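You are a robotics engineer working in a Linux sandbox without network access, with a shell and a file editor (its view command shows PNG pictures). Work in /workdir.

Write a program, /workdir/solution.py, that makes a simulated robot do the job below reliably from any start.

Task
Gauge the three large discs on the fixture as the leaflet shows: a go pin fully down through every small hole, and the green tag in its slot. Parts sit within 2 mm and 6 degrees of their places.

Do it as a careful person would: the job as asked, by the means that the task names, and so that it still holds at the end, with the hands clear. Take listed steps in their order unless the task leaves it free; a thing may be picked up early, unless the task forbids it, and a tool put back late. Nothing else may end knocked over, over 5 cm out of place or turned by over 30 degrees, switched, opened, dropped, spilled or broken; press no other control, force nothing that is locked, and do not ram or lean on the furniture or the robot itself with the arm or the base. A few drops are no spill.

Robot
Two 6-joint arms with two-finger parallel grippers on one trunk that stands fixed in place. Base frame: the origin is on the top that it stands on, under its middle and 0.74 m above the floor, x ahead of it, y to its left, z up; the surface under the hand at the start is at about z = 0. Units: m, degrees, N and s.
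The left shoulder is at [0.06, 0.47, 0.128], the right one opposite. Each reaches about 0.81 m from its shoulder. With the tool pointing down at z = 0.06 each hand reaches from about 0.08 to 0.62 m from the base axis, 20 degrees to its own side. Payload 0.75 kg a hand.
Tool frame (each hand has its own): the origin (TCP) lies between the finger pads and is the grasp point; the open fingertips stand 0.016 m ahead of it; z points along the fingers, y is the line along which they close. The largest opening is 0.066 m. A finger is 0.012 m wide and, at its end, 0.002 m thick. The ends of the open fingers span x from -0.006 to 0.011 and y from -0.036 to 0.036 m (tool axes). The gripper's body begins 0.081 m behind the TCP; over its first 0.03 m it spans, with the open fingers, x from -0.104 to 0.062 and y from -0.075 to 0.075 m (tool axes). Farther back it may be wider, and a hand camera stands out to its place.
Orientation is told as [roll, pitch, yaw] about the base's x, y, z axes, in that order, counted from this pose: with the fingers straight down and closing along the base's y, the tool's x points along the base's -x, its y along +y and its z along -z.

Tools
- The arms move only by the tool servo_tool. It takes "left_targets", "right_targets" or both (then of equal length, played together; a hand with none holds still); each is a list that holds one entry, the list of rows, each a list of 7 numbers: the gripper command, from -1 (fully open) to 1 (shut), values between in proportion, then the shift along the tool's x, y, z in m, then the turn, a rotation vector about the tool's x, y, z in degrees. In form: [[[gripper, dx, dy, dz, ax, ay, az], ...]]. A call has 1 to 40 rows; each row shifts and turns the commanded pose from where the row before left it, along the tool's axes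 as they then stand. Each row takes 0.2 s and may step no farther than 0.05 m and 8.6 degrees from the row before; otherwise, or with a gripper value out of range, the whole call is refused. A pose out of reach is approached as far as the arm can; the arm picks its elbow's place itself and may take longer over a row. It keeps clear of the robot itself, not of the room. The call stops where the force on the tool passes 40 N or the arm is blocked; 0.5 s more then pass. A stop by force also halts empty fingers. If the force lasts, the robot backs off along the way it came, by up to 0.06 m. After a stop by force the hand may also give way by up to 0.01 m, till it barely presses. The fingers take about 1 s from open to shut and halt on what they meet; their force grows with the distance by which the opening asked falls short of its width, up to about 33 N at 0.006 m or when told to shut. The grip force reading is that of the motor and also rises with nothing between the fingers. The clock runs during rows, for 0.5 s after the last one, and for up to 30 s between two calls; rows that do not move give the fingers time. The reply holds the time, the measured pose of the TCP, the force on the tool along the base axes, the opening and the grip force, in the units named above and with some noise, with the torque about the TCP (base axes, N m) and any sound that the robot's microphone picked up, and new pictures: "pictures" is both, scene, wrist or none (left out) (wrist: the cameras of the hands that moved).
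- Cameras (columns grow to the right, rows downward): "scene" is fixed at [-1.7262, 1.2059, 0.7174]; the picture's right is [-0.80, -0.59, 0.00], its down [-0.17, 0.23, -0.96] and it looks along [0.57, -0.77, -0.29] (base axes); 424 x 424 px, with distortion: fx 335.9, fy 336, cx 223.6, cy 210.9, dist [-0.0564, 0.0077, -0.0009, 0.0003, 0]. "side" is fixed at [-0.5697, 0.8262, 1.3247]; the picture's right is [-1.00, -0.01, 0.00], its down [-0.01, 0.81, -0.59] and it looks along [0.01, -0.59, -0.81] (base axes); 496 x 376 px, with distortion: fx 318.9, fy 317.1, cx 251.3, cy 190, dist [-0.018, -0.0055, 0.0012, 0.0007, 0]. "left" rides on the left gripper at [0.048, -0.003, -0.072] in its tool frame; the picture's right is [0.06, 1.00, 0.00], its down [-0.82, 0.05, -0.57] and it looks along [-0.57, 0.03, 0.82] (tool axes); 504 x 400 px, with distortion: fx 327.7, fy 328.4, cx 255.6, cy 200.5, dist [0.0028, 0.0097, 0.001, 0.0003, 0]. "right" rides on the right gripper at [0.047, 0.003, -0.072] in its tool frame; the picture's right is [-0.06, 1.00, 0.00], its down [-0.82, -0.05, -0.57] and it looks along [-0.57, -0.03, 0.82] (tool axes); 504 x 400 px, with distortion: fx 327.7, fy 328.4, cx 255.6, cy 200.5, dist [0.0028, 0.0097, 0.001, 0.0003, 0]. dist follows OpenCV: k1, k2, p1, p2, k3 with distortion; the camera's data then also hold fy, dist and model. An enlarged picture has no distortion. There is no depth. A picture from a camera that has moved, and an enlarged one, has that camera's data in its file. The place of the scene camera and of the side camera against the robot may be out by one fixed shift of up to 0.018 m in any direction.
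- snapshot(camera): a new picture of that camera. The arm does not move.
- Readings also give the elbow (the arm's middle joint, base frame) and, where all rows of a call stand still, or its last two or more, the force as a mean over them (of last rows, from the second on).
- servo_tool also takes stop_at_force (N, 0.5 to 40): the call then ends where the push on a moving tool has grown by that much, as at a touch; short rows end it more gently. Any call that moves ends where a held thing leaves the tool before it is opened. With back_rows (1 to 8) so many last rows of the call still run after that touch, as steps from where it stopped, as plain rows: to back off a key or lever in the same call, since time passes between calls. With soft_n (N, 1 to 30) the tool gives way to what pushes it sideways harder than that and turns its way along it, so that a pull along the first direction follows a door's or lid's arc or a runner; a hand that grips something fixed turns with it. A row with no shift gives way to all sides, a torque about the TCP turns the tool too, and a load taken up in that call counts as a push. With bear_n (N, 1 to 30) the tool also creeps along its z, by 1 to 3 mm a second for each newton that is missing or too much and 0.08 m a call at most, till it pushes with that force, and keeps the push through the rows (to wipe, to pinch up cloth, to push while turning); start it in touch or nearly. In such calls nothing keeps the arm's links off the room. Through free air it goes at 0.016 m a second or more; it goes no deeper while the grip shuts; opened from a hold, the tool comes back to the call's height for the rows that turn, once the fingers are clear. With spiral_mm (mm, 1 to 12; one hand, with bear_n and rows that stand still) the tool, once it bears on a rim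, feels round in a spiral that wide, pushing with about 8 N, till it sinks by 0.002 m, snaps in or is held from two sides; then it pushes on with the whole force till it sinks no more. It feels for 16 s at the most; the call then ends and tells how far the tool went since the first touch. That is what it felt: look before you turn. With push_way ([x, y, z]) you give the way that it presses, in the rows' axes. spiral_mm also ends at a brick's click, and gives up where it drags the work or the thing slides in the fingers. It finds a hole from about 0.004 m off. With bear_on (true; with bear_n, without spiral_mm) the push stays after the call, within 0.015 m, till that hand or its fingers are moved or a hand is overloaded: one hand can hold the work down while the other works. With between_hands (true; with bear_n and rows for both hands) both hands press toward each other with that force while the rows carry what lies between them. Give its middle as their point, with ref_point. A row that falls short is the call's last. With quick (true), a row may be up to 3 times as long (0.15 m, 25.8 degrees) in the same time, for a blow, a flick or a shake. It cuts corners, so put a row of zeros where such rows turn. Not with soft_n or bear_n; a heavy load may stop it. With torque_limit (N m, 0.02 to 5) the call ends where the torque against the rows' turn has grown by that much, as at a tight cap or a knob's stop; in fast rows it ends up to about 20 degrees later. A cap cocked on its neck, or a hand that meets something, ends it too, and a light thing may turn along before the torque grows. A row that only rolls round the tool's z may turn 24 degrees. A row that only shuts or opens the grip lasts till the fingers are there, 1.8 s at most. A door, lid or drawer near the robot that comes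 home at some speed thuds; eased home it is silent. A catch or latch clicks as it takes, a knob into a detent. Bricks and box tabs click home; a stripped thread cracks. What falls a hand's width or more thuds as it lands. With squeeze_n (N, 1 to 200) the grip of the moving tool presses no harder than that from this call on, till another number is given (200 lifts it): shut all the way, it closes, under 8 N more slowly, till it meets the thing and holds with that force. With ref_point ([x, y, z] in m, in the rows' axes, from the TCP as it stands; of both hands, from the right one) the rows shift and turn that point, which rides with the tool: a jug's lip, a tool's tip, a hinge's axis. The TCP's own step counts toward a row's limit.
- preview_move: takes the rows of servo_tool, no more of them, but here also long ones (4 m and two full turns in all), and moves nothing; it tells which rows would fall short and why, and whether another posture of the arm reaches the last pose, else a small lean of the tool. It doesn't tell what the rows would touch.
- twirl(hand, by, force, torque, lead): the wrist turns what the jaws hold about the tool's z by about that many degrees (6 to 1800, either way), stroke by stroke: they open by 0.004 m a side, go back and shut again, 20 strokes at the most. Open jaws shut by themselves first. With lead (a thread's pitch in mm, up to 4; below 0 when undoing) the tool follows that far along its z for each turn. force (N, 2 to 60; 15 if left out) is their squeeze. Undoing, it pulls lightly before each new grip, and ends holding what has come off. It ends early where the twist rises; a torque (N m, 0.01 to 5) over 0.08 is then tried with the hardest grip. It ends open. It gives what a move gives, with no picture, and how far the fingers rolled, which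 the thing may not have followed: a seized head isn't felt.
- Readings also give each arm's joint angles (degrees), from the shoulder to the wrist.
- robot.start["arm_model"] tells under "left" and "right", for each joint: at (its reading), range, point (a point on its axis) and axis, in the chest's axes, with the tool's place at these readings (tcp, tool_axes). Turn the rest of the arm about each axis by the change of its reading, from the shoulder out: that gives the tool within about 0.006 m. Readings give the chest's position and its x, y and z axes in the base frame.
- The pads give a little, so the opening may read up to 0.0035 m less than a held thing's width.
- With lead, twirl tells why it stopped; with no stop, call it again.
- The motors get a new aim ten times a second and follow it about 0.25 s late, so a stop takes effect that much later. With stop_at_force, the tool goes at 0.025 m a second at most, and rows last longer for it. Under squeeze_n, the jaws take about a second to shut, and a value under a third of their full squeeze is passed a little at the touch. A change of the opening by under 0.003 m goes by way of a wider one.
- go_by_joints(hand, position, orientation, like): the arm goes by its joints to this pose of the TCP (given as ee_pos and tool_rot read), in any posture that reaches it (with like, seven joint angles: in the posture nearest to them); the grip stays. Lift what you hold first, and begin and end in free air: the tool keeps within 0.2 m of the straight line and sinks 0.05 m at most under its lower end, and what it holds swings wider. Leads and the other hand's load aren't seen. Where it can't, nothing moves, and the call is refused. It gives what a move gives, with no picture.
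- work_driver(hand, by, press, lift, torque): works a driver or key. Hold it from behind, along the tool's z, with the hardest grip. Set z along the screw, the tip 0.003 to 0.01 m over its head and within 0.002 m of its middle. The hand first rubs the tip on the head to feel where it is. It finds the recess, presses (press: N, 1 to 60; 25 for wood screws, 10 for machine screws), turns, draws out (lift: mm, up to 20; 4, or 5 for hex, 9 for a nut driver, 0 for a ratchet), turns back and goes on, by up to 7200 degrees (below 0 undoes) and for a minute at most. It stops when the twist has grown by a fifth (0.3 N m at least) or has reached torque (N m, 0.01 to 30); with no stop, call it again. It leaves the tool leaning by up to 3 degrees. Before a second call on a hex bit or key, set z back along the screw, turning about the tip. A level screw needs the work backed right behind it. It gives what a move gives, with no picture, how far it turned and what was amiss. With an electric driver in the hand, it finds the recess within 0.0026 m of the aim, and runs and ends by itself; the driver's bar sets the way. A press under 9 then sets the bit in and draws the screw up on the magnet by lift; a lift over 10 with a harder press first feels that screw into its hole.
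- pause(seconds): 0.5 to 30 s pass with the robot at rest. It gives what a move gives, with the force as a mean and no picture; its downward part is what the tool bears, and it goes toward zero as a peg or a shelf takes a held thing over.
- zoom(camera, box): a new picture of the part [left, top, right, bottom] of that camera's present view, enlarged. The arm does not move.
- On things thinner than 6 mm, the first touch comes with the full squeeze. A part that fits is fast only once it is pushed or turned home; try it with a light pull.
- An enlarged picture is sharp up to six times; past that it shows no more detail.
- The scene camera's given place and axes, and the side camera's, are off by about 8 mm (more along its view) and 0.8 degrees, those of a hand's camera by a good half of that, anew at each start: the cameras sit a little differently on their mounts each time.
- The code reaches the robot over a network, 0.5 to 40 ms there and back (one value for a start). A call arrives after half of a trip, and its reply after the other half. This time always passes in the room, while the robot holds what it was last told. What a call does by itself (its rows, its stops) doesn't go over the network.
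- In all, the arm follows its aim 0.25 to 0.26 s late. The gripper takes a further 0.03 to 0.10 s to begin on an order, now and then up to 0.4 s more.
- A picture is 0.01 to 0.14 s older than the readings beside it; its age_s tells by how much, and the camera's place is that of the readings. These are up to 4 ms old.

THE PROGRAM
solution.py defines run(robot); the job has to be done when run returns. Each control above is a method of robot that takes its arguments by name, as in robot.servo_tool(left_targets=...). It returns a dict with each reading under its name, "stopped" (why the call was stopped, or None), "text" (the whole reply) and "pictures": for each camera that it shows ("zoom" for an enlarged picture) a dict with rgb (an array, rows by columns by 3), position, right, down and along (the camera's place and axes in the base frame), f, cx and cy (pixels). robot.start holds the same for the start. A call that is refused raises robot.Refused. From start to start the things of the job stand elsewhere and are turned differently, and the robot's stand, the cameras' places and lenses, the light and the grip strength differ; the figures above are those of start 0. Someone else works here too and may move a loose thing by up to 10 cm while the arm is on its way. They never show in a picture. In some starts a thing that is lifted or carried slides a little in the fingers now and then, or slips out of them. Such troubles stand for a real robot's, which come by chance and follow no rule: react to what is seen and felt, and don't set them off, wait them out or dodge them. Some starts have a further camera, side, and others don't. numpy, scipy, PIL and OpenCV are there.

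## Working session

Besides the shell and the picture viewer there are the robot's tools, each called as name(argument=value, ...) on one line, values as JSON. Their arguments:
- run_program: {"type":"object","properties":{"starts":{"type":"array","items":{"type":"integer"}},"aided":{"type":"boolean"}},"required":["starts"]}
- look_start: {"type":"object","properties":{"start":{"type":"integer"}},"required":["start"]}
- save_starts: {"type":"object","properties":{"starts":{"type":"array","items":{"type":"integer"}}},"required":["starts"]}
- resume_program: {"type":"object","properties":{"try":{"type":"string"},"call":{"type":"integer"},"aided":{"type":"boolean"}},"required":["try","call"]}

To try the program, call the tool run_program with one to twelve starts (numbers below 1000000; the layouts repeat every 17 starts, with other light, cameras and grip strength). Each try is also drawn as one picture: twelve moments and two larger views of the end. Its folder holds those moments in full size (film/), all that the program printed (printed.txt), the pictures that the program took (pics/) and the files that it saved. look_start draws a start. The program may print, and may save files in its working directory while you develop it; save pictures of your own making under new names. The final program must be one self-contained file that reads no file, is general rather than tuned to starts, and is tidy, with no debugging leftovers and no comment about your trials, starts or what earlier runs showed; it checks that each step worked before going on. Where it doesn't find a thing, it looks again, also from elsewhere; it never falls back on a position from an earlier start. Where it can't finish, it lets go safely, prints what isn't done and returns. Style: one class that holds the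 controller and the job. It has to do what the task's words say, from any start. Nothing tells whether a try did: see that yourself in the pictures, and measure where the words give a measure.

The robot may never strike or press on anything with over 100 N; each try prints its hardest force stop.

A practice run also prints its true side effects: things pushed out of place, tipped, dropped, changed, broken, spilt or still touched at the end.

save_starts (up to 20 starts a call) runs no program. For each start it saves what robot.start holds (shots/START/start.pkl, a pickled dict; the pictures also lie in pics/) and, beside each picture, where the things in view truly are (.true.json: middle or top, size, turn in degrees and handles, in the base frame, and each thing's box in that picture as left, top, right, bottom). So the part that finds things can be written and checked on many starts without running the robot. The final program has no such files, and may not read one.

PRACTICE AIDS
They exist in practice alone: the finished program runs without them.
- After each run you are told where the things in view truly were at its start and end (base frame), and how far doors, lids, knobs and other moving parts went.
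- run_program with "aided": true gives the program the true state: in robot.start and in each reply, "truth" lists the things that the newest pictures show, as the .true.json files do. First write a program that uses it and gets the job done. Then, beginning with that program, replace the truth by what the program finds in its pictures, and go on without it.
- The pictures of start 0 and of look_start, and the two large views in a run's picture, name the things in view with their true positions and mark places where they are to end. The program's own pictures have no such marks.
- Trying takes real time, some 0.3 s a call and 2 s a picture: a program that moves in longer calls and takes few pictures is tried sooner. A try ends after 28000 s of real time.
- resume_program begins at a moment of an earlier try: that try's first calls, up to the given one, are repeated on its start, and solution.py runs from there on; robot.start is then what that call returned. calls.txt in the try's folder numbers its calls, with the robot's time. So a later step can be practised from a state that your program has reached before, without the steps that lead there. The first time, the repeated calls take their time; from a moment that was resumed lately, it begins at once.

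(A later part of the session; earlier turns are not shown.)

```bash
cd /workdir; python3 -c "
import json,glob,pickle
for s in range(17):
    seen={}
    for f in glob.glob(f'shots/{s}/pics/*.true.json'):
        d=json.load(open(f))
        L=d if isinstance(d,list) else d.get('things',d)
        for t in L:
            t=dict(t); t.pop('box',None)
            seen[json.dumps(t)]=1
    st=pickle.load(open(f'shots/{s}/start.pkl','rb'))
    print(s, st['left_ee_pos'], st['right_ee_pos'], list(st['pictures']))
    for k in sorted(seen): print('   ',k)
"
```

```text
0 [0.2873, 0.0173, 0.2149] [0.35, -0.4418, 0.3049] ['scene', 'right', 'left', 'side']
    {"name": "disc stand", "centre": [0.168, 0.253, 0.016], "size": [0.15, 0.145, 0.031], "yaw": -102.0, "tilt": 0, "foot_top_z": [0.0, 0.031]}
    {"name": "gauge fixture", "centre": [0.208, -0.06, 0.02], "size": [0.3, 0.084, 0.04], "yaw": -90.0, "tilt": 0, "foot_top_z": [0.0, 0.04]}
    {"name": "gauged tag", "centre": [0.199, 0.208, 0.041], "size": [0.05, 0.002, 0.056], "yaw": -102.0, "tilt": 0, "foot_top_z": [0.013, 0.069]}
    {"name": "large flange disc", "centre": [0.125, 0.221, 0.027], "size": [0.044, 0.044, 0.005], "yaw": 13.0, "tilt": 0, "foot_top_z": [0.024, 0.029]}
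    {"name": "large flange disc", "centre": [0.142, 0.3, 0.027], "size": [0.044, 0.044, 0.005], "yaw": -50.0, "tilt": 0, "foot_top_z": [0.024, 0.029]}
    {"name": "large flange disc", "centre": [0.215, 0.284, 0.027], "size": [0.044, 0.044, 0.005], "yaw": -94.0, "tilt": 0, "foot_top_z": [0.024, 0.029]}
    {"name": "leaflet", "centre": [0.463, -0.185, 0.133], "size": [0.42, 0.193, 0.265], "yaw": -92.0, "tilt": 0, "foot_top_z": [0.0, 0.265]}
    {"name": "pin rack", "centre": [0.227, -0.348, 0.009], "size": [0.115, 0.115, 0.017], "yaw": -124.0, "tilt": 0, "foot_top_z": [0.0, 0.017]}
1 [0.3457, 0.0678, 0.2153] [0.3065, -0.1745, 0.2721] ['scene', 'right', 'left', 'side']
    {"name": "disc stand", "centre": [0.262, 0.278, 0.016], "size": [0.15, 0.145, 0.031], "yaw": -76.0, "tilt": 0, "foot_top_z": [0.0, 0.031]}
    {"name": "gauge fixture", "centre": [0.258, -0.01, 0.02], "size": [0.3, 0.084, 0.04], "yaw": -90.0, "tilt": 0, "foot_top_z": [0.0, 0.04]}
    {"name": "gauged tag", "centre": [0.31, 0.251, 0.041], "size": [0.05, 0.002, 0.056], "yaw": -76.0, "tilt": 0, "foot_top_z": [0.013, 0.069]}
    {"name": "go pin", "centre": [0.275, -0.323, 0.03], "size": [0.012, 0.012, 0.05], "yaw": -68.0, "tilt": 0, "foot_top_z": [0.005, 0.055]}
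    {"name": "go pin", "centre": [0.282, -0.242, 0.03], "size": [0.012, 0.012, 0.05], "yaw": -68.0, "tilt": 0, "foot_top_z": [0.005, 0.055]}
    {"name": "go pin", "centre": [0.295, -0.276, 0.03], "size": [0.012, 0.012, 0.05], "yaw": -68.0, "tilt": 0, "foot_top_z": [0.005, 0.055]}
    {"name": "go pin", "centre": [0.308, -0.309, 0.03], "size": [0.012, 0.012, 0.05], "yaw": -68.0, "tilt": 0, "foot_top_z": [0.005, 0.055]}
    {"name": "go pin", "centre": [0.315, -0.229, 0.03], "size": [0.012, 0.012, 0.05], "yaw": -68.0, "tilt": 0, "foot_top_z": [0.005, 0.055]}
    {"name": "go pin", "centre": [0.328, -0.263, 0.03], "size": [0.012, 0.012, 0.05], "yaw": -68.0, "tilt": 0, "foot_top_z": [0.005, 0.055]}
    {"name": "go pin", "centre": [0.342, -0.296, 0.03], "size": [0.012, 0.012, 0.05], "yaw": -68.0, "tilt": 0, "foot_top_z": [0.005, 0.055]}
    {"name": "large flange disc", "centre": [0.219, 0.308, 0.027], "size": [0.044, 0.044, 0.005], "yaw": -24.0, "tilt": 0, "foot_top_z": [0.024, 0.029]}
    {"name": "large flange disc", "centre": [0.238, 0.231, 0.027], "size": [0.044, 0.044, 0.005], "yaw": 39.0, "tilt": 0, "foot_top_z": [0.024, 0.029]}
    {"name": "leaflet", "centre": [0.513, -0.001, 0.133], "size": [0.42, 0.193, 0.265], "yaw": -95.0, "tilt": 0, "foot_top_z": [0.0, 0.265]}
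    {"name": "pin rack", "centre": [0.295, -0.276, 0.009], "size": [0.115, 0.115, 0.017], "yaw": -68.0, "tilt": 0, "foot_top_z": [0.0, 0.017]}
2 [0.3467, 0.0637, 0.2156] [0.29, -0.2021, 0.2931] ['scene', 'right', 'left', 'side']
    {"name": "disc stand", "centre": [0.292, 0.305, 0.016], "size": [0.15, 0.145, 0.031], "yaw": -80.0, "tilt": 0, "foot_top_z": [0.0, 0.031]}
    {"name": "gauge fixture", "centre": [0.308, -0.01, 0.02], "size": [0.3, 0.084, 0.04], "yaw": -90.0, "tilt": 0, "foot_top_z": [0.0, 0.04]}
    {"name": "gauged tag", "centre": [0.338, 0.274, 0.041], "size": [0.05, 0.002, 0.056], "yaw": -80.0, "tilt": 0, "foot_top_z": [0.013, 0.069]}
    {"name": "large flange disc", "centre": [0.25, 0.338, 0.027], "size": [0.044, 0.044, 0.005], "yaw": -28.0, "tilt": 0, "foot_top_z": [0.024, 0.029]}
    {"name": "large flange disc", "centre": [0.264, 0.259, 0.027], "size": [0.044, 0.044, 0.005], "yaw": 35.0, "tilt": 0, "foot_top_z": [0.024, 0.029]}
    {"name": "large flange disc", "centre": [0.324, 0.351, 0.027], "size": [0.044, 0.044, 0.005], "yaw": -72.0, "tilt": 0, "foot_top_z": [0.024, 0.029]}
    {"name": "leaflet", "centre": [0.564, 0.083, 0.133], "size": [0.42, 0.193, 0.265], "yaw": -92.0, "tilt": 0, "foot_top_z": [0.0, 0.265]}
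    {"name": "pin rack", "centre": [0.206, -0.269, 0.009], "size": [0.115, 0.115, 0.017], "yaw": -98.0, "tilt": 0, "foot_top_z": [0.0, 0.017]}
3 [0.3416, 0.083, 0.2157] [0.3988, -0.2666, 0.2168] ['scene', 'right', 'left', 'side']
    {"name": "disc stand", "centre": [0.216, 0.274, 0.016], "size": [0.15, 0.145, 0.031], "yaw": -84.0, "tilt": 0, "foot_top_z": [0.0, 0.031]}
    {"name": "gauge fixture", "centre": [0.258, -0.01, 0.02], "size": [0.3, 0.084, 0.04], "yaw": -90.0, "tilt": 0, "foot_top_z": [0.0, 0.04]}
    {"name": "gauged tag", "centre": [0.259, 0.24, 0.041], "size": [0.05, 0.002, 0.056], "yaw": -84.0, "tilt": 0, "foot_top_z": [0.013, 0.069]}
    {"name": "go pin", "centre": [0.285, -0.346, 0.03], "size": [0.012, 0.012, 0.05], "yaw": -99.0, "tilt": 0, "foot_top_z": [0.005, 0.055]}
    {"name": "go pin", "centre": [0.29, -0.311, 0.03], "size": [0.012, 0.012, 0.05], "yaw": -99.0, "tilt": 0, "foot_top_z": [0.005, 0.055]}
    {"name": "go pin", "centre": [0.321, -0.352, 0.03], "size": [0.012, 0.012, 0.05], "yaw": -99.0, "tilt": 0, "foot_top_z": [0.005, 0.055]}
    {"name": "go pin", "centre": [0.326, -0.316, 0.03], "size": [0.012, 0.012, 0.05], "yaw": -99.0, "tilt": 0, "foot_top_z": [0.005, 0.055]}
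    {"name": "go pin", "centre": [0.331, -0.281, 0.03], "size": [0.012, 0.012, 0.05], "yaw": -99.0, "tilt": 0, "foot_top_z": [0.005, 0.055]}
    {"name": "go pin", "centre": [0.356, -0.357, 0.03], "size": [0.012, 0.012, 0.05], "yaw": -99.0, "tilt": 0, "foot_top_z": [0.005, 0.055]}
    {"name": "go pin", "centre": [0.362, -0.322, 0.03], "size": [0.012, 0.012, 0.05], "yaw": -99.0, "tilt": 0, "foot_top_z": [0.005, 0.055]}
    {"name": "go pin", "centre": [0.367, -0.286, 0.03], "size": [0.012, 0.012, 0.05], "yaw": -99.0, "tilt": 0, "foot_top_z": [0.005, 0.055]}
    {"name": "large flange disc", "centre": [0.177, 0.311, 0.027], "size": [0.044, 0.044, 0.005], "yaw": -32.0, "tilt": 0, "foot_top_z": [0.024, 0.029]}
    {"name": "large flange disc", "centre": [0.252, 0.318, 0.027], "size": [0.044, 0.044, 0.005], "yaw": -76.0, "tilt": 0, "foot_top_z": [0.024, 0.029]}
    {"name": "leaflet", "centre": [0.489, 0.081, 0.133], "size": [0.42, 0.193, 0.265], "yaw": -80.0, "tilt": 0, "foot_top_z": [0.0, 0.265]}
    {"name": "pin rack", "centre": [0.326, -0.316, 0.009], "size": [0.115, 0.115, 0.017], "yaw": -99.0, "tilt": 0, "foot_top_z": [0.0, 0.017]}
4 [0.3378, 0.0979, 0.2156] [0.3098, -0.1684, 0.2418] ['scene', 'right', 'left', 'side']
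    {"name": "disc stand", "centre": [0.213, 0.301, 0.016], "size": [0.15, 0.145, 0.031], "yaw": -94.0, "tilt": 0, "foot_top_z": [0.0, 0.031]}
    {"name": "gauge fixture", "centre": [0.308, 0.04, 0.02], "size": [0.3, 0.084, 0.04], "yaw": -90.0, "tilt": 0, "foot_top_z": [0.0, 0.04]}
    {"name": "gauged tag", "centre": [0.251, 0.26, 0.041], "size": [0.05, 0.002, 0.056], "yaw": -94.0, "tilt": 0, "foot_top_z": [0.013, 0.069]}
    {"name": "go pin", "centre": [0.192, -0.294, 0.03], "size": [0.012, 0.012, 0.05], "yaw": -125.0, "tilt": 0, "foot_top_z": [0.005, 0.055]}
    {"name": "large flange disc", "centre": [0.176, 0.264, 0.027], "size": [0.044, 0.044, 0.005], "yaw": 21.0, "tilt": 0, "foot_top_z": [0.024, 0.029]}
    {"name": "large flange disc", "centre": [0.181, 0.344, 0.027], "size": [0.044, 0.044, 0.005], "yaw": -42.0, "tilt": 0, "foot_top_z": [0.024, 0.029]}
    {"name": "large flange disc", "centre": [0.256, 0.338, 0.027], "size": [0.044, 0.044, 0.005], "yaw": -86.0, "tilt": 0, "foot_top_z": [0.024, 0.029]}
    {"name": "leaflet", "centre": [0.495, 0.11, 0.133], "size": [0.42, 0.193, 0.265], "yaw": -97.0, "tilt": 0, "foot_top_z": [0.0, 0.265]}
    {"name": "pin rack", "centre": [0.183, -0.244, 0.009], "size": [0.115, 0.115, 0.017], "yaw": -125.0, "tilt": 0, "foot_top_z": [0.0, 0.017]}
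5 [0.3394, 0.0936, 0.2153] [0.3511, -0.2252, 0.2171] ['scene', 'right', 'left', 'side']
    {"name": "disc stand", "centre": [0.249, 0.292, 0.016], "size": [0.15, 0.145, 0.031], "yaw": -83.0, "tilt": 0, "foot_top_z": [0.0, 0.031]}
    {"name": "gauge fixture", "centre": [0.308, -0.01, 0.02], "size": [0.3, 0.084, 0.04], "yaw": -90.0, "tilt": 0, "foot_top_z": [0.0, 0.04]}
    {"name": "gauged tag", "centre": [0.294, 0.259, 0.041], "size": [0.05, 0.002, 0.056], "yaw": -83.0, "tilt": 0, "foot_top_z": [0.013, 0.069]}
    {"name": "go pin", "centre": [0.297, -0.292, 0.03], "size": [0.012, 0.012, 0.05], "yaw": -99.0, "tilt": 0, "foot_top_z": [0.005, 0.055]}
    {"name": "go pin", "centre": [0.303, -0.257, 0.03], "size": [0.012, 0.012, 0.05], "yaw": -99.0, "tilt": 0, "foot_top_z": [0.005, 0.055]}
    {"name": "go pin", "centre": [0.327, -0.334, 0.03], "size": [0.012, 0.012, 0.05], "yaw": -99.0, "tilt": 0, "foot_top_z": [0.005, 0.055]}
    {"name": "go pin", "centre": [0.332, -0.298, 0.03], "size": [0.012, 0.012, 0.05], "yaw": -99.0, "tilt": 0, "foot_top_z": [0.005, 0.055]}
    {"name": "go pin", "centre": [0.338, -0.263, 0.03], "size": [0.012, 0.012, 0.05], "yaw": -99.0, "tilt": 0, "foot_top_z": [0.005, 0.055]}
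    {"name": "go pin", "centre": [0.362, -0.34, 0.03], "size": [0.012, 0.012, 0.05], "yaw": -99.0, "tilt": 0, "foot_top_z": [0.005, 0.055]}
    {"name": "go pin", "centre": [0.368, -0.304, 0.03], "size": [0.012, 0.012, 0.05], "yaw": -99.0, "tilt": 0, "foot_top_z": [0.005, 0.055]}
    {"name": "go pin", "centre": [0.374, -0.269, 0.03], "size": [0.012, 0.012, 0.05], "yaw": -99.0, "tilt": 0, "foot_top_z": [0.005, 0.055]}
    {"name": "large flange disc", "centre": [0.21, 0.328, 0.027], "size": [0.044, 0.044, 0.005], "yaw": -31.0, "tilt": 0, "foot_top_z": [0.024, 0.029]}
    {"name": "large flange disc", "centre": [0.219, 0.248, 0.027], "size": [0.044, 0.044, 0.005], "yaw": 32.0, "tilt": 0, "foot_top_z": [0.024, 0.029]}
    {"name": "large flange disc", "centre": [0.284, 0.337, 0.027], "size": [0.044, 0.044, 0.005], "yaw": -75.0, "tilt": 0, "foot_top_z": [0.024, 0.029]}
    {"name": "leaflet", "centre": [0.566, 0.0, 0.133], "size": [0.42, 0.193, 0.265], "yaw": -99.0, "tilt": 0, "foot_top_z": [0.0, 0.265]}
    {"name": "pin rack", "centre": [0.332, -0.298, 0.009], "size": [0.115, 0.115, 0.017], "yaw": -99.0, "tilt": 0, "foot_top_z": [0.0, 0.017]}
6 [0.2886, 0.0019, 0.2146] [0.3697, -0.4132, 0.298] ['scene', 'right', 'left', 'side']
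    {"name": "disc stand", "centre": [0.057, 0.279, 0.016], "size": [0.15, 0.145, 0.031], "yaw": -72.0, "tilt": 0, "foot_top_z": [0.0, 0.031]}
    {"name": "gauge fixture", "centre": [0.158, -0.01, 0.02], "size": [0.3, 0.084, 0.04], "yaw": -90.0, "tilt": 0, "foot_top_z": [0.0, 0.04]}
    {"name": "gauged tag", "centre": [0.106, 0.255, 0.041], "size": [0.05, 0.002, 0.056], "yaw": -72.0, "tilt": 0, "foot_top_z": [0.013, 0.069]}
    {"name": "large flange disc", "centre": [0.011, 0.306, 0.027], "size": [0.044, 0.044, 0.005], "yaw": -20.0, "tilt": 0, "foot_top_z": [0.024, 0.029]}
    {"name": "large flange disc", "centre": [0.035, 0.23, 0.027], "size": [0.044, 0.044, 0.005], "yaw": 43.0, "tilt": 0, "foot_top_z": [0.024, 0.029]}
    {"name": "large flange disc", "centre": [0.083, 0.329, 0.027], "size": [0.044, 0.044, 0.005], "yaw": -64.0, "tilt": 0, "foot_top_z": [0.024, 0.029]}
    {"name": "leaflet", "centre": [0.347, 0.072, 0.133], "size": [0.42, 0.193, 0.265], "yaw": -92.0, "tilt": 0, "foot_top_z": [0.0, 0.265]}
    {"name": "pin rack", "centre": [0.12, -0.28, 0.009], "size": [0.115, 0.115, 0.017], "yaw": -101.0, "tilt": 0, "foot_top_z": [0.0, 0.017]}
7 [0.3324, 0.1159, 0.2163] [0.3351, -0.1095, 0.2156] ['scene', 'right', 'left', 'side']
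    {"name": "disc stand", "centre": [0.307, 0.364, 0.016], "size": [0.15, 0.145, 0.031], "yaw": -114.0, "tilt": 0, "foot_top_z": [0.0, 0.031]}
    {"name": "gauge fixture", "centre": [0.258, 0.04, 0.02], "size": [0.3, 0.084, 0.04], "yaw": -90.0, "tilt": 0, "foot_top_z": [0.0, 0.04]}
    {"name": "gauged tag", "centre": [0.328, 0.313, 0.041], "size": [0.05, 0.002, 0.056], "yaw": -114.0, "tilt": 0, "foot_top_z": [0.013, 0.069]}
    {"name": "go pin", "centre": [0.289, -0.272, 0.03], "size": [0.012, 0.012, 0.05], "yaw": -103.0, "tilt": 0, "foot_top_z": [0.005, 0.055]}
    {"name": "go pin", "centre": [0.297, -0.237, 0.03], "size": [0.012, 0.012, 0.05], "yaw": -103.0, "tilt": 0, "foot_top_z": [0.005, 0.055]}
    {"name": "go pin", "centre": [0.305, -0.202, 0.03], "size": [0.012, 0.012, 0.05], "yaw": -103.0, "tilt": 0, "foot_top_z": [0.005, 0.055]}
    {"name": "large flange disc", "centre": [0.259, 0.342, 0.027], "size": [0.044, 0.044, 0.005], "yaw": 1.0, "tilt": 0, "foot_top_z": [0.024, 0.029]}
    {"name": "large flange disc", "centre": [0.291, 0.415, 0.027], "size": [0.044, 0.044, 0.005], "yaw": -62.0, "tilt": 0, "foot_top_z": [0.024, 0.029]}
    {"name": "large flange disc", "centre": [0.36, 0.384, 0.027], "size": [0.044, 0.044, 0.005], "yaw": -106.0, "tilt": 0, "foot_top_z": [0.024, 0.029]}
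    {"name": "leaflet", "centre": [0.531, 0.092, 0.133], "size": [0.42, 0.193, 0.265], "yaw": -94.0, "tilt": 0, "foot_top_z": [0.0, 0.265]}
    {"name": "pin rack", "centre": [0.262, -0.229, 0.009], "size": [0.115, 0.115, 0.017], "yaw": -103.0, "tilt": 0, "foot_top_z": [0.0, 0.017]}
8 [0.3285, 0.1282, 0.2165] [0.3619, -0.2063, 0.2169] ['scene', 'right', 'left', 'side']
    {"name": "disc stand", "centre": [0.321, 0.357, 0.016], "size": [0.15, 0.145, 0.031], "yaw": -73.0, "tilt": 0, "foot_top_z": [0.0, 0.031]}
    {"name": "gauge fixture", "centre": [0.308, 0.04, 0.02], "size": [0.3, 0.084, 0.04], "yaw": -90.0, "tilt": 0, "foot_top_z": [0.0, 0.04]}
    {"name": "gauged tag", "centre": [0.37, 0.332, 0.041], "size": [0.05, 0.002, 0.056], "yaw": -73.0, "tilt": 0, "foot_top_z": [0.013, 0.069]}
    {"name": "large flange disc", "centre": [0.275, 0.386, 0.027], "size": [0.044, 0.044, 0.005], "yaw": -21.0, "tilt": 0, "foot_top_z": [0.024, 0.029]}
    {"name": "large flange disc", "centre": [0.298, 0.309, 0.027], "size": [0.044, 0.044, 0.005], "yaw": 42.0, "tilt": 0, "foot_top_z": [0.024, 0.029]}
    {"name": "large flange disc", "centre": [0.347, 0.407, 0.027], "size": [0.044, 0.044, 0.005], "yaw": -65.0, "tilt": 0, "foot_top_z": [0.024, 0.029]}
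    {"name": "leaflet", "centre": [0.607, -0.006, 0.133], "size": [0.42, 0.193, 0.265], "yaw": -97.0, "tilt": 0, "foot_top_z": [0.0, 0.265]}
    {"name": "pin rack", "centre": [0.24, -0.276, 0.009], "size": [0.115, 0.115, 0.017], "yaw": -119.0, "tilt": 0, "foot_top_z": [0.0, 0.017]}
9 [0.3432, 0.0783, 0.2149] [0.3668, -0.2897, 0.2737] ['scene', 'right', 'left', 'side']
    {"name": "disc stand", "centre": [0.277, 0.308, 0.016], "size": [0.15, 0.145, 0.031], "yaw": -104.0, "tilt": 0, "foot_top_z": [0.0, 0.031]}
    {"name": "gauge fixture", "centre": [0.258, -0.01, 0.02], "size": [0.3, 0.084, 0.04], "yaw": -90.0, "tilt": 0, "foot_top_z": [0.0, 0.04]}
    {"name": "gauged tag", "centre": [0.307, 0.261, 0.041], "size": [0.05, 0.002, 0.056], "yaw": -104.0, "tilt": 0, "foot_top_z": [0.013, 0.069]}
    {"name": "go pin", "centre": [0.229, -0.29, 0.03], "size": [0.012, 0.012, 0.05], "yaw": -68.0, "tilt": 0, "foot_top_z": [0.005, 0.055]}
    {"name": "large flange disc", "centre": [0.233, 0.277, 0.027], "size": [0.044, 0.044, 0.005], "yaw": 11.0, "tilt": 0, "foot_top_z": [0.024, 0.029]}
    {"name": "large flange disc", "centre": [0.252, 0.355, 0.027], "size": [0.044, 0.044, 0.005], "yaw": -52.0, "tilt": 0, "foot_top_z": [0.024, 0.029]}
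    {"name": "large flange disc", "centre": [0.325, 0.337, 0.027], "size": [0.044, 0.044, 0.005], "yaw": -96.0, "tilt": 0, "foot_top_z": [0.024, 0.029]}
    {"name": "leaflet", "centre": [0.489, 0.099, 0.133], "size": [0.42, 0.193, 0.265], "yaw": -93.0, "tilt": 0, "foot_top_z": [0.0, 0.265]}
    {"name": "pin rack", "centre": [0.243, -0.323, 0.009], "size": [0.115, 0.115, 0.017], "yaw": -68.0, "tilt": 0, "foot_top_z": [0.0, 0.017]}
10 [0.3245, 0.1375, 0.216] [0.3095, -0.1687, 0.25] ['scene', 'right', 'left', 'side']
    {"name": "disc stand", "centre": [0.203, 0.325, 0.016], "size": [0.15, 0.145, 0.031], "yaw": -75.0, "tilt": 0, "foot_top_z": [0.0, 0.031]}
    {"name": "gauge fixture", "centre": [0.158, 0.04, 0.02], "size": [0.3, 0.084, 0.04], "yaw": -90.0, "tilt": 0, "foot_top_z": [0.0, 0.04]}
    {"name": "gauged tag", "centre": [0.251, 0.298, 0.041], "size": [0.05, 0.002, 0.056], "yaw": -75.0, "tilt": 0, "foot_top_z": [0.013, 0.069]}
    {"name": "large flange disc", "centre": [0.159, 0.355, 0.027], "size": [0.044, 0.044, 0.005], "yaw": -23.0, "tilt": 0, "foot_top_z": [0.024, 0.029]}
    {"name": "large flange disc", "centre": [0.179, 0.277, 0.027], "size": [0.044, 0.044, 0.005], "yaw": 40.0, "tilt": 0, "foot_top_z": [0.024, 0.029]}
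    {"name": "large flange disc", "centre": [0.232, 0.374, 0.027], "size": [0.044, 0.044, 0.005], "yaw": -67.0, "tilt": 0, "foot_top_z": [0.024, 0.029]}
    {"name": "leaflet", "centre": [0.447, -0.054, 0.133], "size": [0.42, 0.193, 0.265], "yaw": -80.0, "tilt": 0, "foot_top_z": [0.0, 0.265]}
    {"name": "pin rack", "centre": [0.091, -0.257, 0.009], "size": [0.115, 0.115, 0.017], "yaw": -106.0, "tilt": 0, "foot_top_z": [0.0, 0.017]}
11 [0.3459, 0.0663, 0.2154] [0.3954, -0.4704, 0.2096] ['scene', 'right', 'left', 'side']
    {"name": "disc stand", "centre": [0.178, 0.322, 0.016], "size": [0.15, 0.145, 0.031], "yaw": -92.0, "tilt": 0, "foot_top_z": [0.0, 0.031]}
    {"name": "gauge fixture", "centre": [0.158, -0.01, 0.02], "size": [0.3, 0.084, 0.04], "yaw": -90.0, "tilt": 0, "foot_top_z": [0.0, 0.04]}
    {"name": "gauged tag", "centre": [0.217, 0.283, 0.041], "size": [0.05, 0.002, 0.056], "yaw": -92.0, "tilt": 0, "foot_top_z": [0.013, 0.069]}
    {"name": "large flange disc", "centre": [0.142, 0.283, 0.027], "size": [0.044, 0.044, 0.005], "yaw": 23.0, "tilt": 0, "foot_top_z": [0.024, 0.029]}
    {"name": "large flange disc", "centre": [0.144, 0.363, 0.027], "size": [0.044, 0.044, 0.005], "yaw": -40.0, "tilt": 0, "foot_top_z": [0.024, 0.029]}
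    {"name": "large flange disc", "centre": [0.219, 0.361, 0.027], "size": [0.044, 0.044, 0.005], "yaw": -84.0, "tilt": 0, "foot_top_z": [0.024, 0.029]}
    {"name": "leaflet", "centre": [0.404, 0.073, 0.133], "size": [0.42, 0.193, 0.265], "yaw": -91.0, "tilt": 0, "foot_top_z": [0.0, 0.265]}
    {"name": "pin rack", "centre": [0.062, -0.271, 0.009], "size": [0.115, 0.115, 0.017], "yaw": -91.0, "tilt": 0, "foot_top_z": [0.0, 0.017]}
12 [0.3964, 0.471, 0.2765] [0.3071, -0.3776, 0.2823] ['scene', 'right', 'left', 'side']
    {"name": "gauge fixture", "centre": [0.158, -0.06, 0.02], "size": [0.3, 0.084, 0.04], "yaw": -90.0, "tilt": 0, "foot_top_z": [0.0, 0.04]}
    {"name": "gauged tag", "centre": [0.074, 0.2, 0.041], "size": [0.05, 0.002, 0.056], "yaw": -123.0, "tilt": 0, "foot_top_z": [0.013, 0.069]}
    {"name": "gearbox cover", "centre": [0.133, 0.585, 0.008], "size": [0.104, 0.06, 0.016], "yaw": -86.0, "tilt": 0, "foot_top_z": [0.0, 0.016]}
    {"name": "pin rack", "centre": [0.128, -0.314, 0.009], "size": [0.115, 0.115, 0.017], "yaw": -82.0, "tilt": 0, "foot_top_z": [0.0, 0.017]}
    {"name": "ring gear", "centre": [0.228, 0.73, 0.009], "size": [0.104, 0.06, 0.018], "yaw": -98.0, "tilt": 0, "foot_top_z": [0.0, 0.018]}
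13 [0.3956, 0.4697, 0.2034] [0.2772, -0.3145, 0.3416] ['scene', 'right', 'left', 'side']
    {"name": "gauged tag", "centre": [0.23, 0.218, 0.041], "size": [0.05, 0.002, 0.056], "yaw": -84.0, "tilt": 0, "foot_top_z": [0.013, 0.069]}
    {"name": "gearbox cover", "centre": [0.233, 0.585, 0.008], "size": [0.104, 0.06, 0.016], "yaw": -86.0, "tilt": 0, "foot_top_z": [0.0, 0.016]}
    {"name": "go pin", "centre": [0.246, -0.394, 0.03], "size": [0.012, 0.012, 0.05], "yaw": -94.0, "tilt": 0, "foot_top_z": [0.005, 0.055]}
    {"name": "go pin", "centre": [0.249, -0.358, 0.03], "size": [0.012, 0.012, 0.05], "yaw": -94.0, "tilt": 0, "foot_top_z": [0.005, 0.055]}
    {"name": "go pin", "centre": [0.251, -0.322, 0.03], "size": [0.012, 0.012, 0.05], "yaw": -94.0, "tilt": 0, "foot_top_z": [0.005, 0.055]}
    {"name": "go pin", "centre": [0.282, -0.397, 0.03], "size": [0.012, 0.012, 0.05], "yaw": -94.0, "tilt": 0, "foot_top_z": [0.005, 0.055]}
    {"name": "go pin", "centre": [0.285, -0.361, 0.03], "size": [0.012, 0.012, 0.05], "yaw": -94.0, "tilt": 0, "foot_top_z": [0.005, 0.055]}
    {"name": "go pin", "centre": [0.287, -0.325, 0.03], "size": [0.012, 0.012, 0.05], "yaw": -94.0, "tilt": 0, "foot_top_z": [0.005, 0.055]}
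    {"name": "go pin", "centre": [0.318, -0.399, 0.03], "size": [0.012, 0.012, 0.05], "yaw": -94.0, "tilt": 0, "foot_top_z": [0.005, 0.055]}
    {"name": "go pin", "centre": [0.32, -0.364, 0.03], "size": [0.012, 0.012, 0.05], "yaw": -94.0, "tilt": 0, "foot_top_z": [0.005, 0.055]}
    {"name": "go pin", "centre": [0.323, -0.328, 0.03], "size": [0.012, 0.012, 0.05], "yaw": -94.0, "tilt": 0, "foot_top_z": [0.005, 0.055]}
    {"name": "large flange disc", "centre": [0.147, 0.287, 0.027], "size": [0.044, 0.044, 0.005], "yaw": -32.0, "tilt": 0, "foot_top_z": [0.024, 0.029]}
    {"name": "large flange disc", "centre": [0.156, 0.208, 0.027], "size": [0.044, 0.044, 0.005], "yaw": 31.0, "tilt": 0, "foot_top_z": [0.024, 0.029]}
    {"name": "large flange disc", "centre": [0.222, 0.295, 0.027], "size": [0.044, 0.044, 0.005], "yaw": -76.0, "tilt": 0, "foot_top_z": [0.024, 0.029]}
    {"name": "thumb nut", "centre": [0.328, 0.555, 0.008], "size": [0.026, 0.026, 0.016], "yaw": -90.0, "tilt": 0, "foot_top_z": [0.0, 0.016]}
    {"name": "thumb nut", "centre": [0.328, 0.62, 0.008], "size": [0.026, 0.026, 0.016], "yaw": -90.0, "tilt": 0, "foot_top_z": [0.0, 0.016]}
14 [0.3279, 0.1288, 0.2161] [0.335, -0.1104, 0.2163] ['scene', 'right', 'left', 'side']
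    {"name": "disc stand", "centre": [0.222, 0.36, 0.016], "size": [0.15, 0.145, 0.031], "yaw": -99.0, "tilt": 0, "foot_top_z": [0.0, 0.031]}
    {"name": "gauge fixture", "centre": [0.158, 0.04, 0.02], "size": [0.3, 0.084, 0.04], "yaw": -90.0, "tilt": 0, "foot_top_z": [0.0, 0.04]}
    {"name": "gauged tag", "centre": [0.256, 0.317, 0.041], "size": [0.05, 0.002, 0.056], "yaw": -99.0, "tilt": 0, "foot_top_z": [0.013, 0.069]}
    {"name": "go pin", "centre": [0.293, -0.29, 0.03], "size": [0.012, 0.012, 0.05], "yaw": -95.0, "tilt": 0, "foot_top_z": [0.005, 0.055]}
    {"name": "go pin", "centre": [0.297, -0.255, 0.03], "size": [0.012, 0.012, 0.05], "yaw": -95.0, "tilt": 0, "foot_top_z": [0.005, 0.055]}
    {"name": "go pin", "centre": [0.3, -0.219, 0.03], "size": [0.012, 0.012, 0.05], "yaw": -95.0, "tilt": 0, "foot_top_z": [0.005, 0.055]}
    {"name": "large flange disc", "centre": [0.181, 0.326, 0.027], "size": [0.044, 0.044, 0.005], "yaw": 16.0, "tilt": 0, "foot_top_z": [0.024, 0.029]}
    {"name": "large flange disc", "centre": [0.193, 0.405, 0.027], "size": [0.044, 0.044, 0.005], "yaw": -47.0, "tilt": 0, "foot_top_z": [0.024, 0.029]}
    {"name": "large flange disc", "centre": [0.268, 0.394, 0.027], "size": [0.044, 0.044, 0.005], "yaw": -91.0, "tilt": 0, "foot_top_z": [0.024, 0.029]}
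    {"name": "leaflet", "centre": [0.437, 0.062, 0.133], "size": [0.42, 0.193, 0.265], "yaw": -88.0, "tilt": 0, "foot_top_z": [0.0, 0.265]}
    {"name": "pin rack", "centre": [0.261, -0.251, 0.009], "size": [0.115, 0.115, 0.017], "yaw": -95.0, "tilt": 0, "foot_top_z": [0.0, 0.017]}
15 [0.3387, 0.0991, 0.2162] [0.3157, -0.1568, 0.239] ['scene', 'right', 'left', 'side']
    {"name": "disc stand", "centre": [0.189, 0.307, 0.016], "size": [0.15, 0.145, 0.031], "yaw": -86.0, "tilt": 0, "foot_top_z": [0.0, 0.031]}
    {"name": "gauge fixture", "centre": [0.258, -0.01, 0.02], "size": [0.3, 0.084, 0.04], "yaw": -90.0, "tilt": 0, "foot_top_z": [0.0, 0.04]}
    {"name": "gauged tag", "centre": [0.232, 0.272, 0.041], "size": [0.05, 0.002, 0.056], "yaw": -86.0, "tilt": 0, "foot_top_z": [0.013, 0.069]}
    {"name": "large flange disc", "centre": [0.151, 0.345, 0.027], "size": [0.044, 0.044, 0.005], "yaw": -34.0, "tilt": 0, "foot_top_z": [0.024, 0.029]}
    {"name": "large flange disc", "centre": [0.157, 0.265, 0.027], "size": [0.044, 0.044, 0.005], "yaw": 29.0, "tilt": 0, "foot_top_z": [0.024, 0.029]}
    {"name": "large flange disc", "centre": [0.226, 0.35, 0.027], "size": [0.044, 0.044, 0.005], "yaw": -78.0, "tilt": 0, "foot_top_z": [0.024, 0.029]}
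    {"name": "leaflet", "centre": [0.461, -0.048, 0.133], "size": [0.42, 0.193, 0.265], "yaw": -80.0, "tilt": 0, "foot_top_z": [0.0, 0.265]}
    {"name": "pin rack", "centre": [0.152, -0.237, 0.009], "size": [0.115, 0.115, 0.017], "yaw": -92.0, "tilt": 0, "foot_top_z": [0.0, 0.017]}
16 [0.2876, -0.0079, 0.215] [0.2735, -0.2249, 0.3288] ['scene', 'right', 'left', 'side']
    {"name": "disc stand", "centre": [0.059, 0.285, 0.016], "size": [0.15, 0.145, 0.031], "yaw": -67.0, "tilt": 0, "foot_top_z": [0.0, 0.031]}
    {"name": "gauge fixture", "centre": [0.108, -0.01, 0.02], "size": [0.3, 0.084, 0.04], "yaw": -90.0, "tilt": 0, "foot_top_z": [0.0, 0.04]}
    {"name": "gauged tag", "centre": [0.111, 0.266, 0.041], "size": [0.05, 0.002, 0.056], "yaw": -67.0, "tilt": 0, "foot_top_z": [0.013, 0.069]}
    {"name": "large flange disc", "centre": [0.012, 0.309, 0.027], "size": [0.044, 0.044, 0.005], "yaw": -15.0, "tilt": 0, "foot_top_z": [0.024, 0.029]}
    {"name": "large flange disc", "centre": [0.042, 0.235, 0.027], "size": [0.044, 0.044, 0.005], "yaw": 48.0, "tilt": 0, "foot_top_z": [0.024, 0.029]}
    {"name": "large flange disc", "centre": [0.081, 0.338, 0.027], "size": [0.044, 0.044, 0.005], "yaw": -59.0, "tilt": 0, "foot_top_z": [0.024, 0.029]}
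    {"name": "leaflet", "centre": [0.396, -0.018, 0.133], "size": [0.42, 0.193, 0.265], "yaw": -99.0, "tilt": 0, "foot_top_z": [0.0, 0.265]}
    {"name": "pin rack", "centre": [0.089, -0.273, 0.009], "size": [0.115, 0.115, 0.017], "yaw": -116.0, "tilt": 0, "foot_top_z": [0.0, 0.017]}
```

```bash
cd /workdir; mkdir -p my; python3 -c "
import pickle,numpy as np,cv2
for cam in ['side','scene','left','right']:
    ims=[]
    for s in range(17):
        st=pickle.load(open(f'shots/{s}/start.pkl','rb'))
        p=st['pictures'][cam]
        if cam in('side','scene'): print(s,cam,p['position'],p['rgb'].shape,p['f'])
        elif cam=='left': print(s,cam,p['rgb'].shape,p['f'],p['cx'],p['cy'],p['dist'])
        im=cv2.resize(p['rgb'],(400,320)); cv2.putText(im,str(s),(5,25),0,0.8,(255,255,0),2)
        ims.append(im)
    ims+= [np.zeros_like(ims[0])]*3
    m=np.vstack([np.hstack(ims[i*5:i*5+5]) for i in range(4)])
    cv2.imwrite(f'my/all_{cam}.png',m[...,::-1])
"
```

```text
0 side [-0.5697  0.8262  1.3247] (376, 496, 3) 318.9
1 side [-1.2407 -1.0443  1.409 ] (376, 496, 3) 401.5
2 side [-0.4739 -0.4307  1.5298] (376, 496, 3) 287.7
3 side [-1.7112 -2.0172  1.4747] (376, 496, 3) 497.1
4 side [-0.6552  0.1912  1.5622] (376, 496, 3) 311.4
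5 side [-0.2955  1.3786  1.3076] (376, 496, 3) 366.9
6 side [-0.8754 -0.5462  1.5458] (376, 496, 3) 328.9
7 side [-1.6978 -1.1714  0.6228] (376, 496, 3) 418.7
8 side [-0.6465 -0.4836  1.5081] (376, 496, 3) 302.1
9 side [-0.6917 -0.1556  1.5799] (376, 496, 3) 260.7
10 side [-0.2984 -0.2335  1.579 ] (376, 496, 3) 302.2
11 side [-1.2382 -0.7126  1.3648] (376, 496, 3) 336.2
12 side [-1.7269 -0.784   0.7187] (376, 496, 3) 352.7
13 side [-0.1891  0.4762  1.5322] (376, 496, 3) 317.6
14 side [-1.2274 -1.1391  1.3382] (376, 496, 3) 361.2
15 side [-0.3929 -0.387   1.5263] (376, 496, 3) 300.3
16 side [-0.4996 -0.3201  1.5793] (376, 496, 3) 289.1
0 scene [-1.7262  1.2059  0.7174] (424, 424, 3) 335.9
1 scene [-2.1423 -1.3394  0.6757] (424, 424, 3) 527.3
2 scene [0.3476 0.6291 1.173 ] (424, 424, 3) 327.7
3 scene [ 0.2151 -0.9947  0.8674] (424, 424, 3) 256.7
4 scene [-2.0224 -1.223   1.0174] (424, 424, 3) 544.3
5 scene [0.6116 0.7902 0.6903] (424, 424, 3) 348.3
6 scene [-1.0669  1.1695  0.9187] (424, 424, 3) 265.9
7 scene [-0.56    1.4639  0.5389] (424, 424, 3) 254.2
8 scene [-0.408   1.3707  0.7475] (424, 424, 3) 257.3
9 scene [0.3499 1.0507 0.48  ] (424, 424, 3) 305.6
10 scene [-0.9908  0.1862  1.5797] (424, 424, 3) 312.2
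11 scene [-2.4181 -1.8319  1.1902] (424, 424, 3) 539.7
12 scene [-1.4219  1.1777  0.7247] (424, 424, 3) 242.8
13 scene [ 0.495  -0.9298  0.5421] (424, 424, 3) 254.1
14 scene [-0.993   0.233   1.5567] (424, 424, 3) 315.8
15 scene [-1.9885  1.4636  0.9358] (424, 424, 3) 432.9
16 scene [-1.8579 -1.1112  0.8669] (424, 424, 3) 380.3
0 left (400, 504, 3) 327.7 255.6 200.5 [0.0028 0.0097 0.001  0.0003 0.    ]
1 left (400, 504, 3) 327.7 255.6 200.5 [0.0028 0.0097 0.001  0.0003 0.    ]
2 left (400, 504, 3) 327.7 255.6 200.5 [0.0028 0.0097 0.001  0.0003 0.    ]
3 left (400, 504, 3) 327.7 255.6 200.5 [0.0028 0.0097 0.001  0.0003 0.    ]
4 left (400, 504, 3) 327.7 255.6 200.5 [0.0028 0.0097 0.001  0.0003 0.    ]
5 left (400, 504, 3) 327.7 255.6 200.5 [0.0028 0.0097 0.001  0.0003 0.    ]
6 left (400, 504, 3) 327.7 255.6 200.5 [0.0028 0.0097 0.001  0.0003 0.    ]
7 left (400, 504, 3) 327.7 255.6 200.5 [0.0028 0.0097 0.001  0.0003 0.    ]
8 left (400, 504, 3) 327.7 255.6 200.5 [0.0028 0.0097 0.001  0.0003 0.    ]
9 left (400, 504, 3) 327.7 255.6 200.5 [0.0028 0.0097 0.001  0.0003 0.    ]
10 left (400, 504, 3) 327.7 255.6 200.5 [0.0028 0.0097 0.001  0.0003 0.    ]
11 left (400, 504, 3) 327.7 255.6 200.5 [0.0028 0.0097 0.001  0.0003 0.    ]
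12 left (400, 504, 3) 327.7 255.6 200.5 [0.0028 0.0097 0.001  0.0003 0.    ]
13 left (400, 504, 3) 327.7 255.6 200.5 [0.0028 0.0097 0.001  0.0003 0.    ]
14 left (400, 504, 3) 327.7 255.6 200.5 [0.0028 0.0097 0.001  0.0003 0.    ]
15 left (400, 504, 3) 327.7 255.6 200.5 [0.0028 0.0097 0.001  0.0003 0.    ]
16 left (400, 504, 3) 327.7 255.6 200.5 [0.0028 0.0097 0.001  0.0003 0.    ]
```

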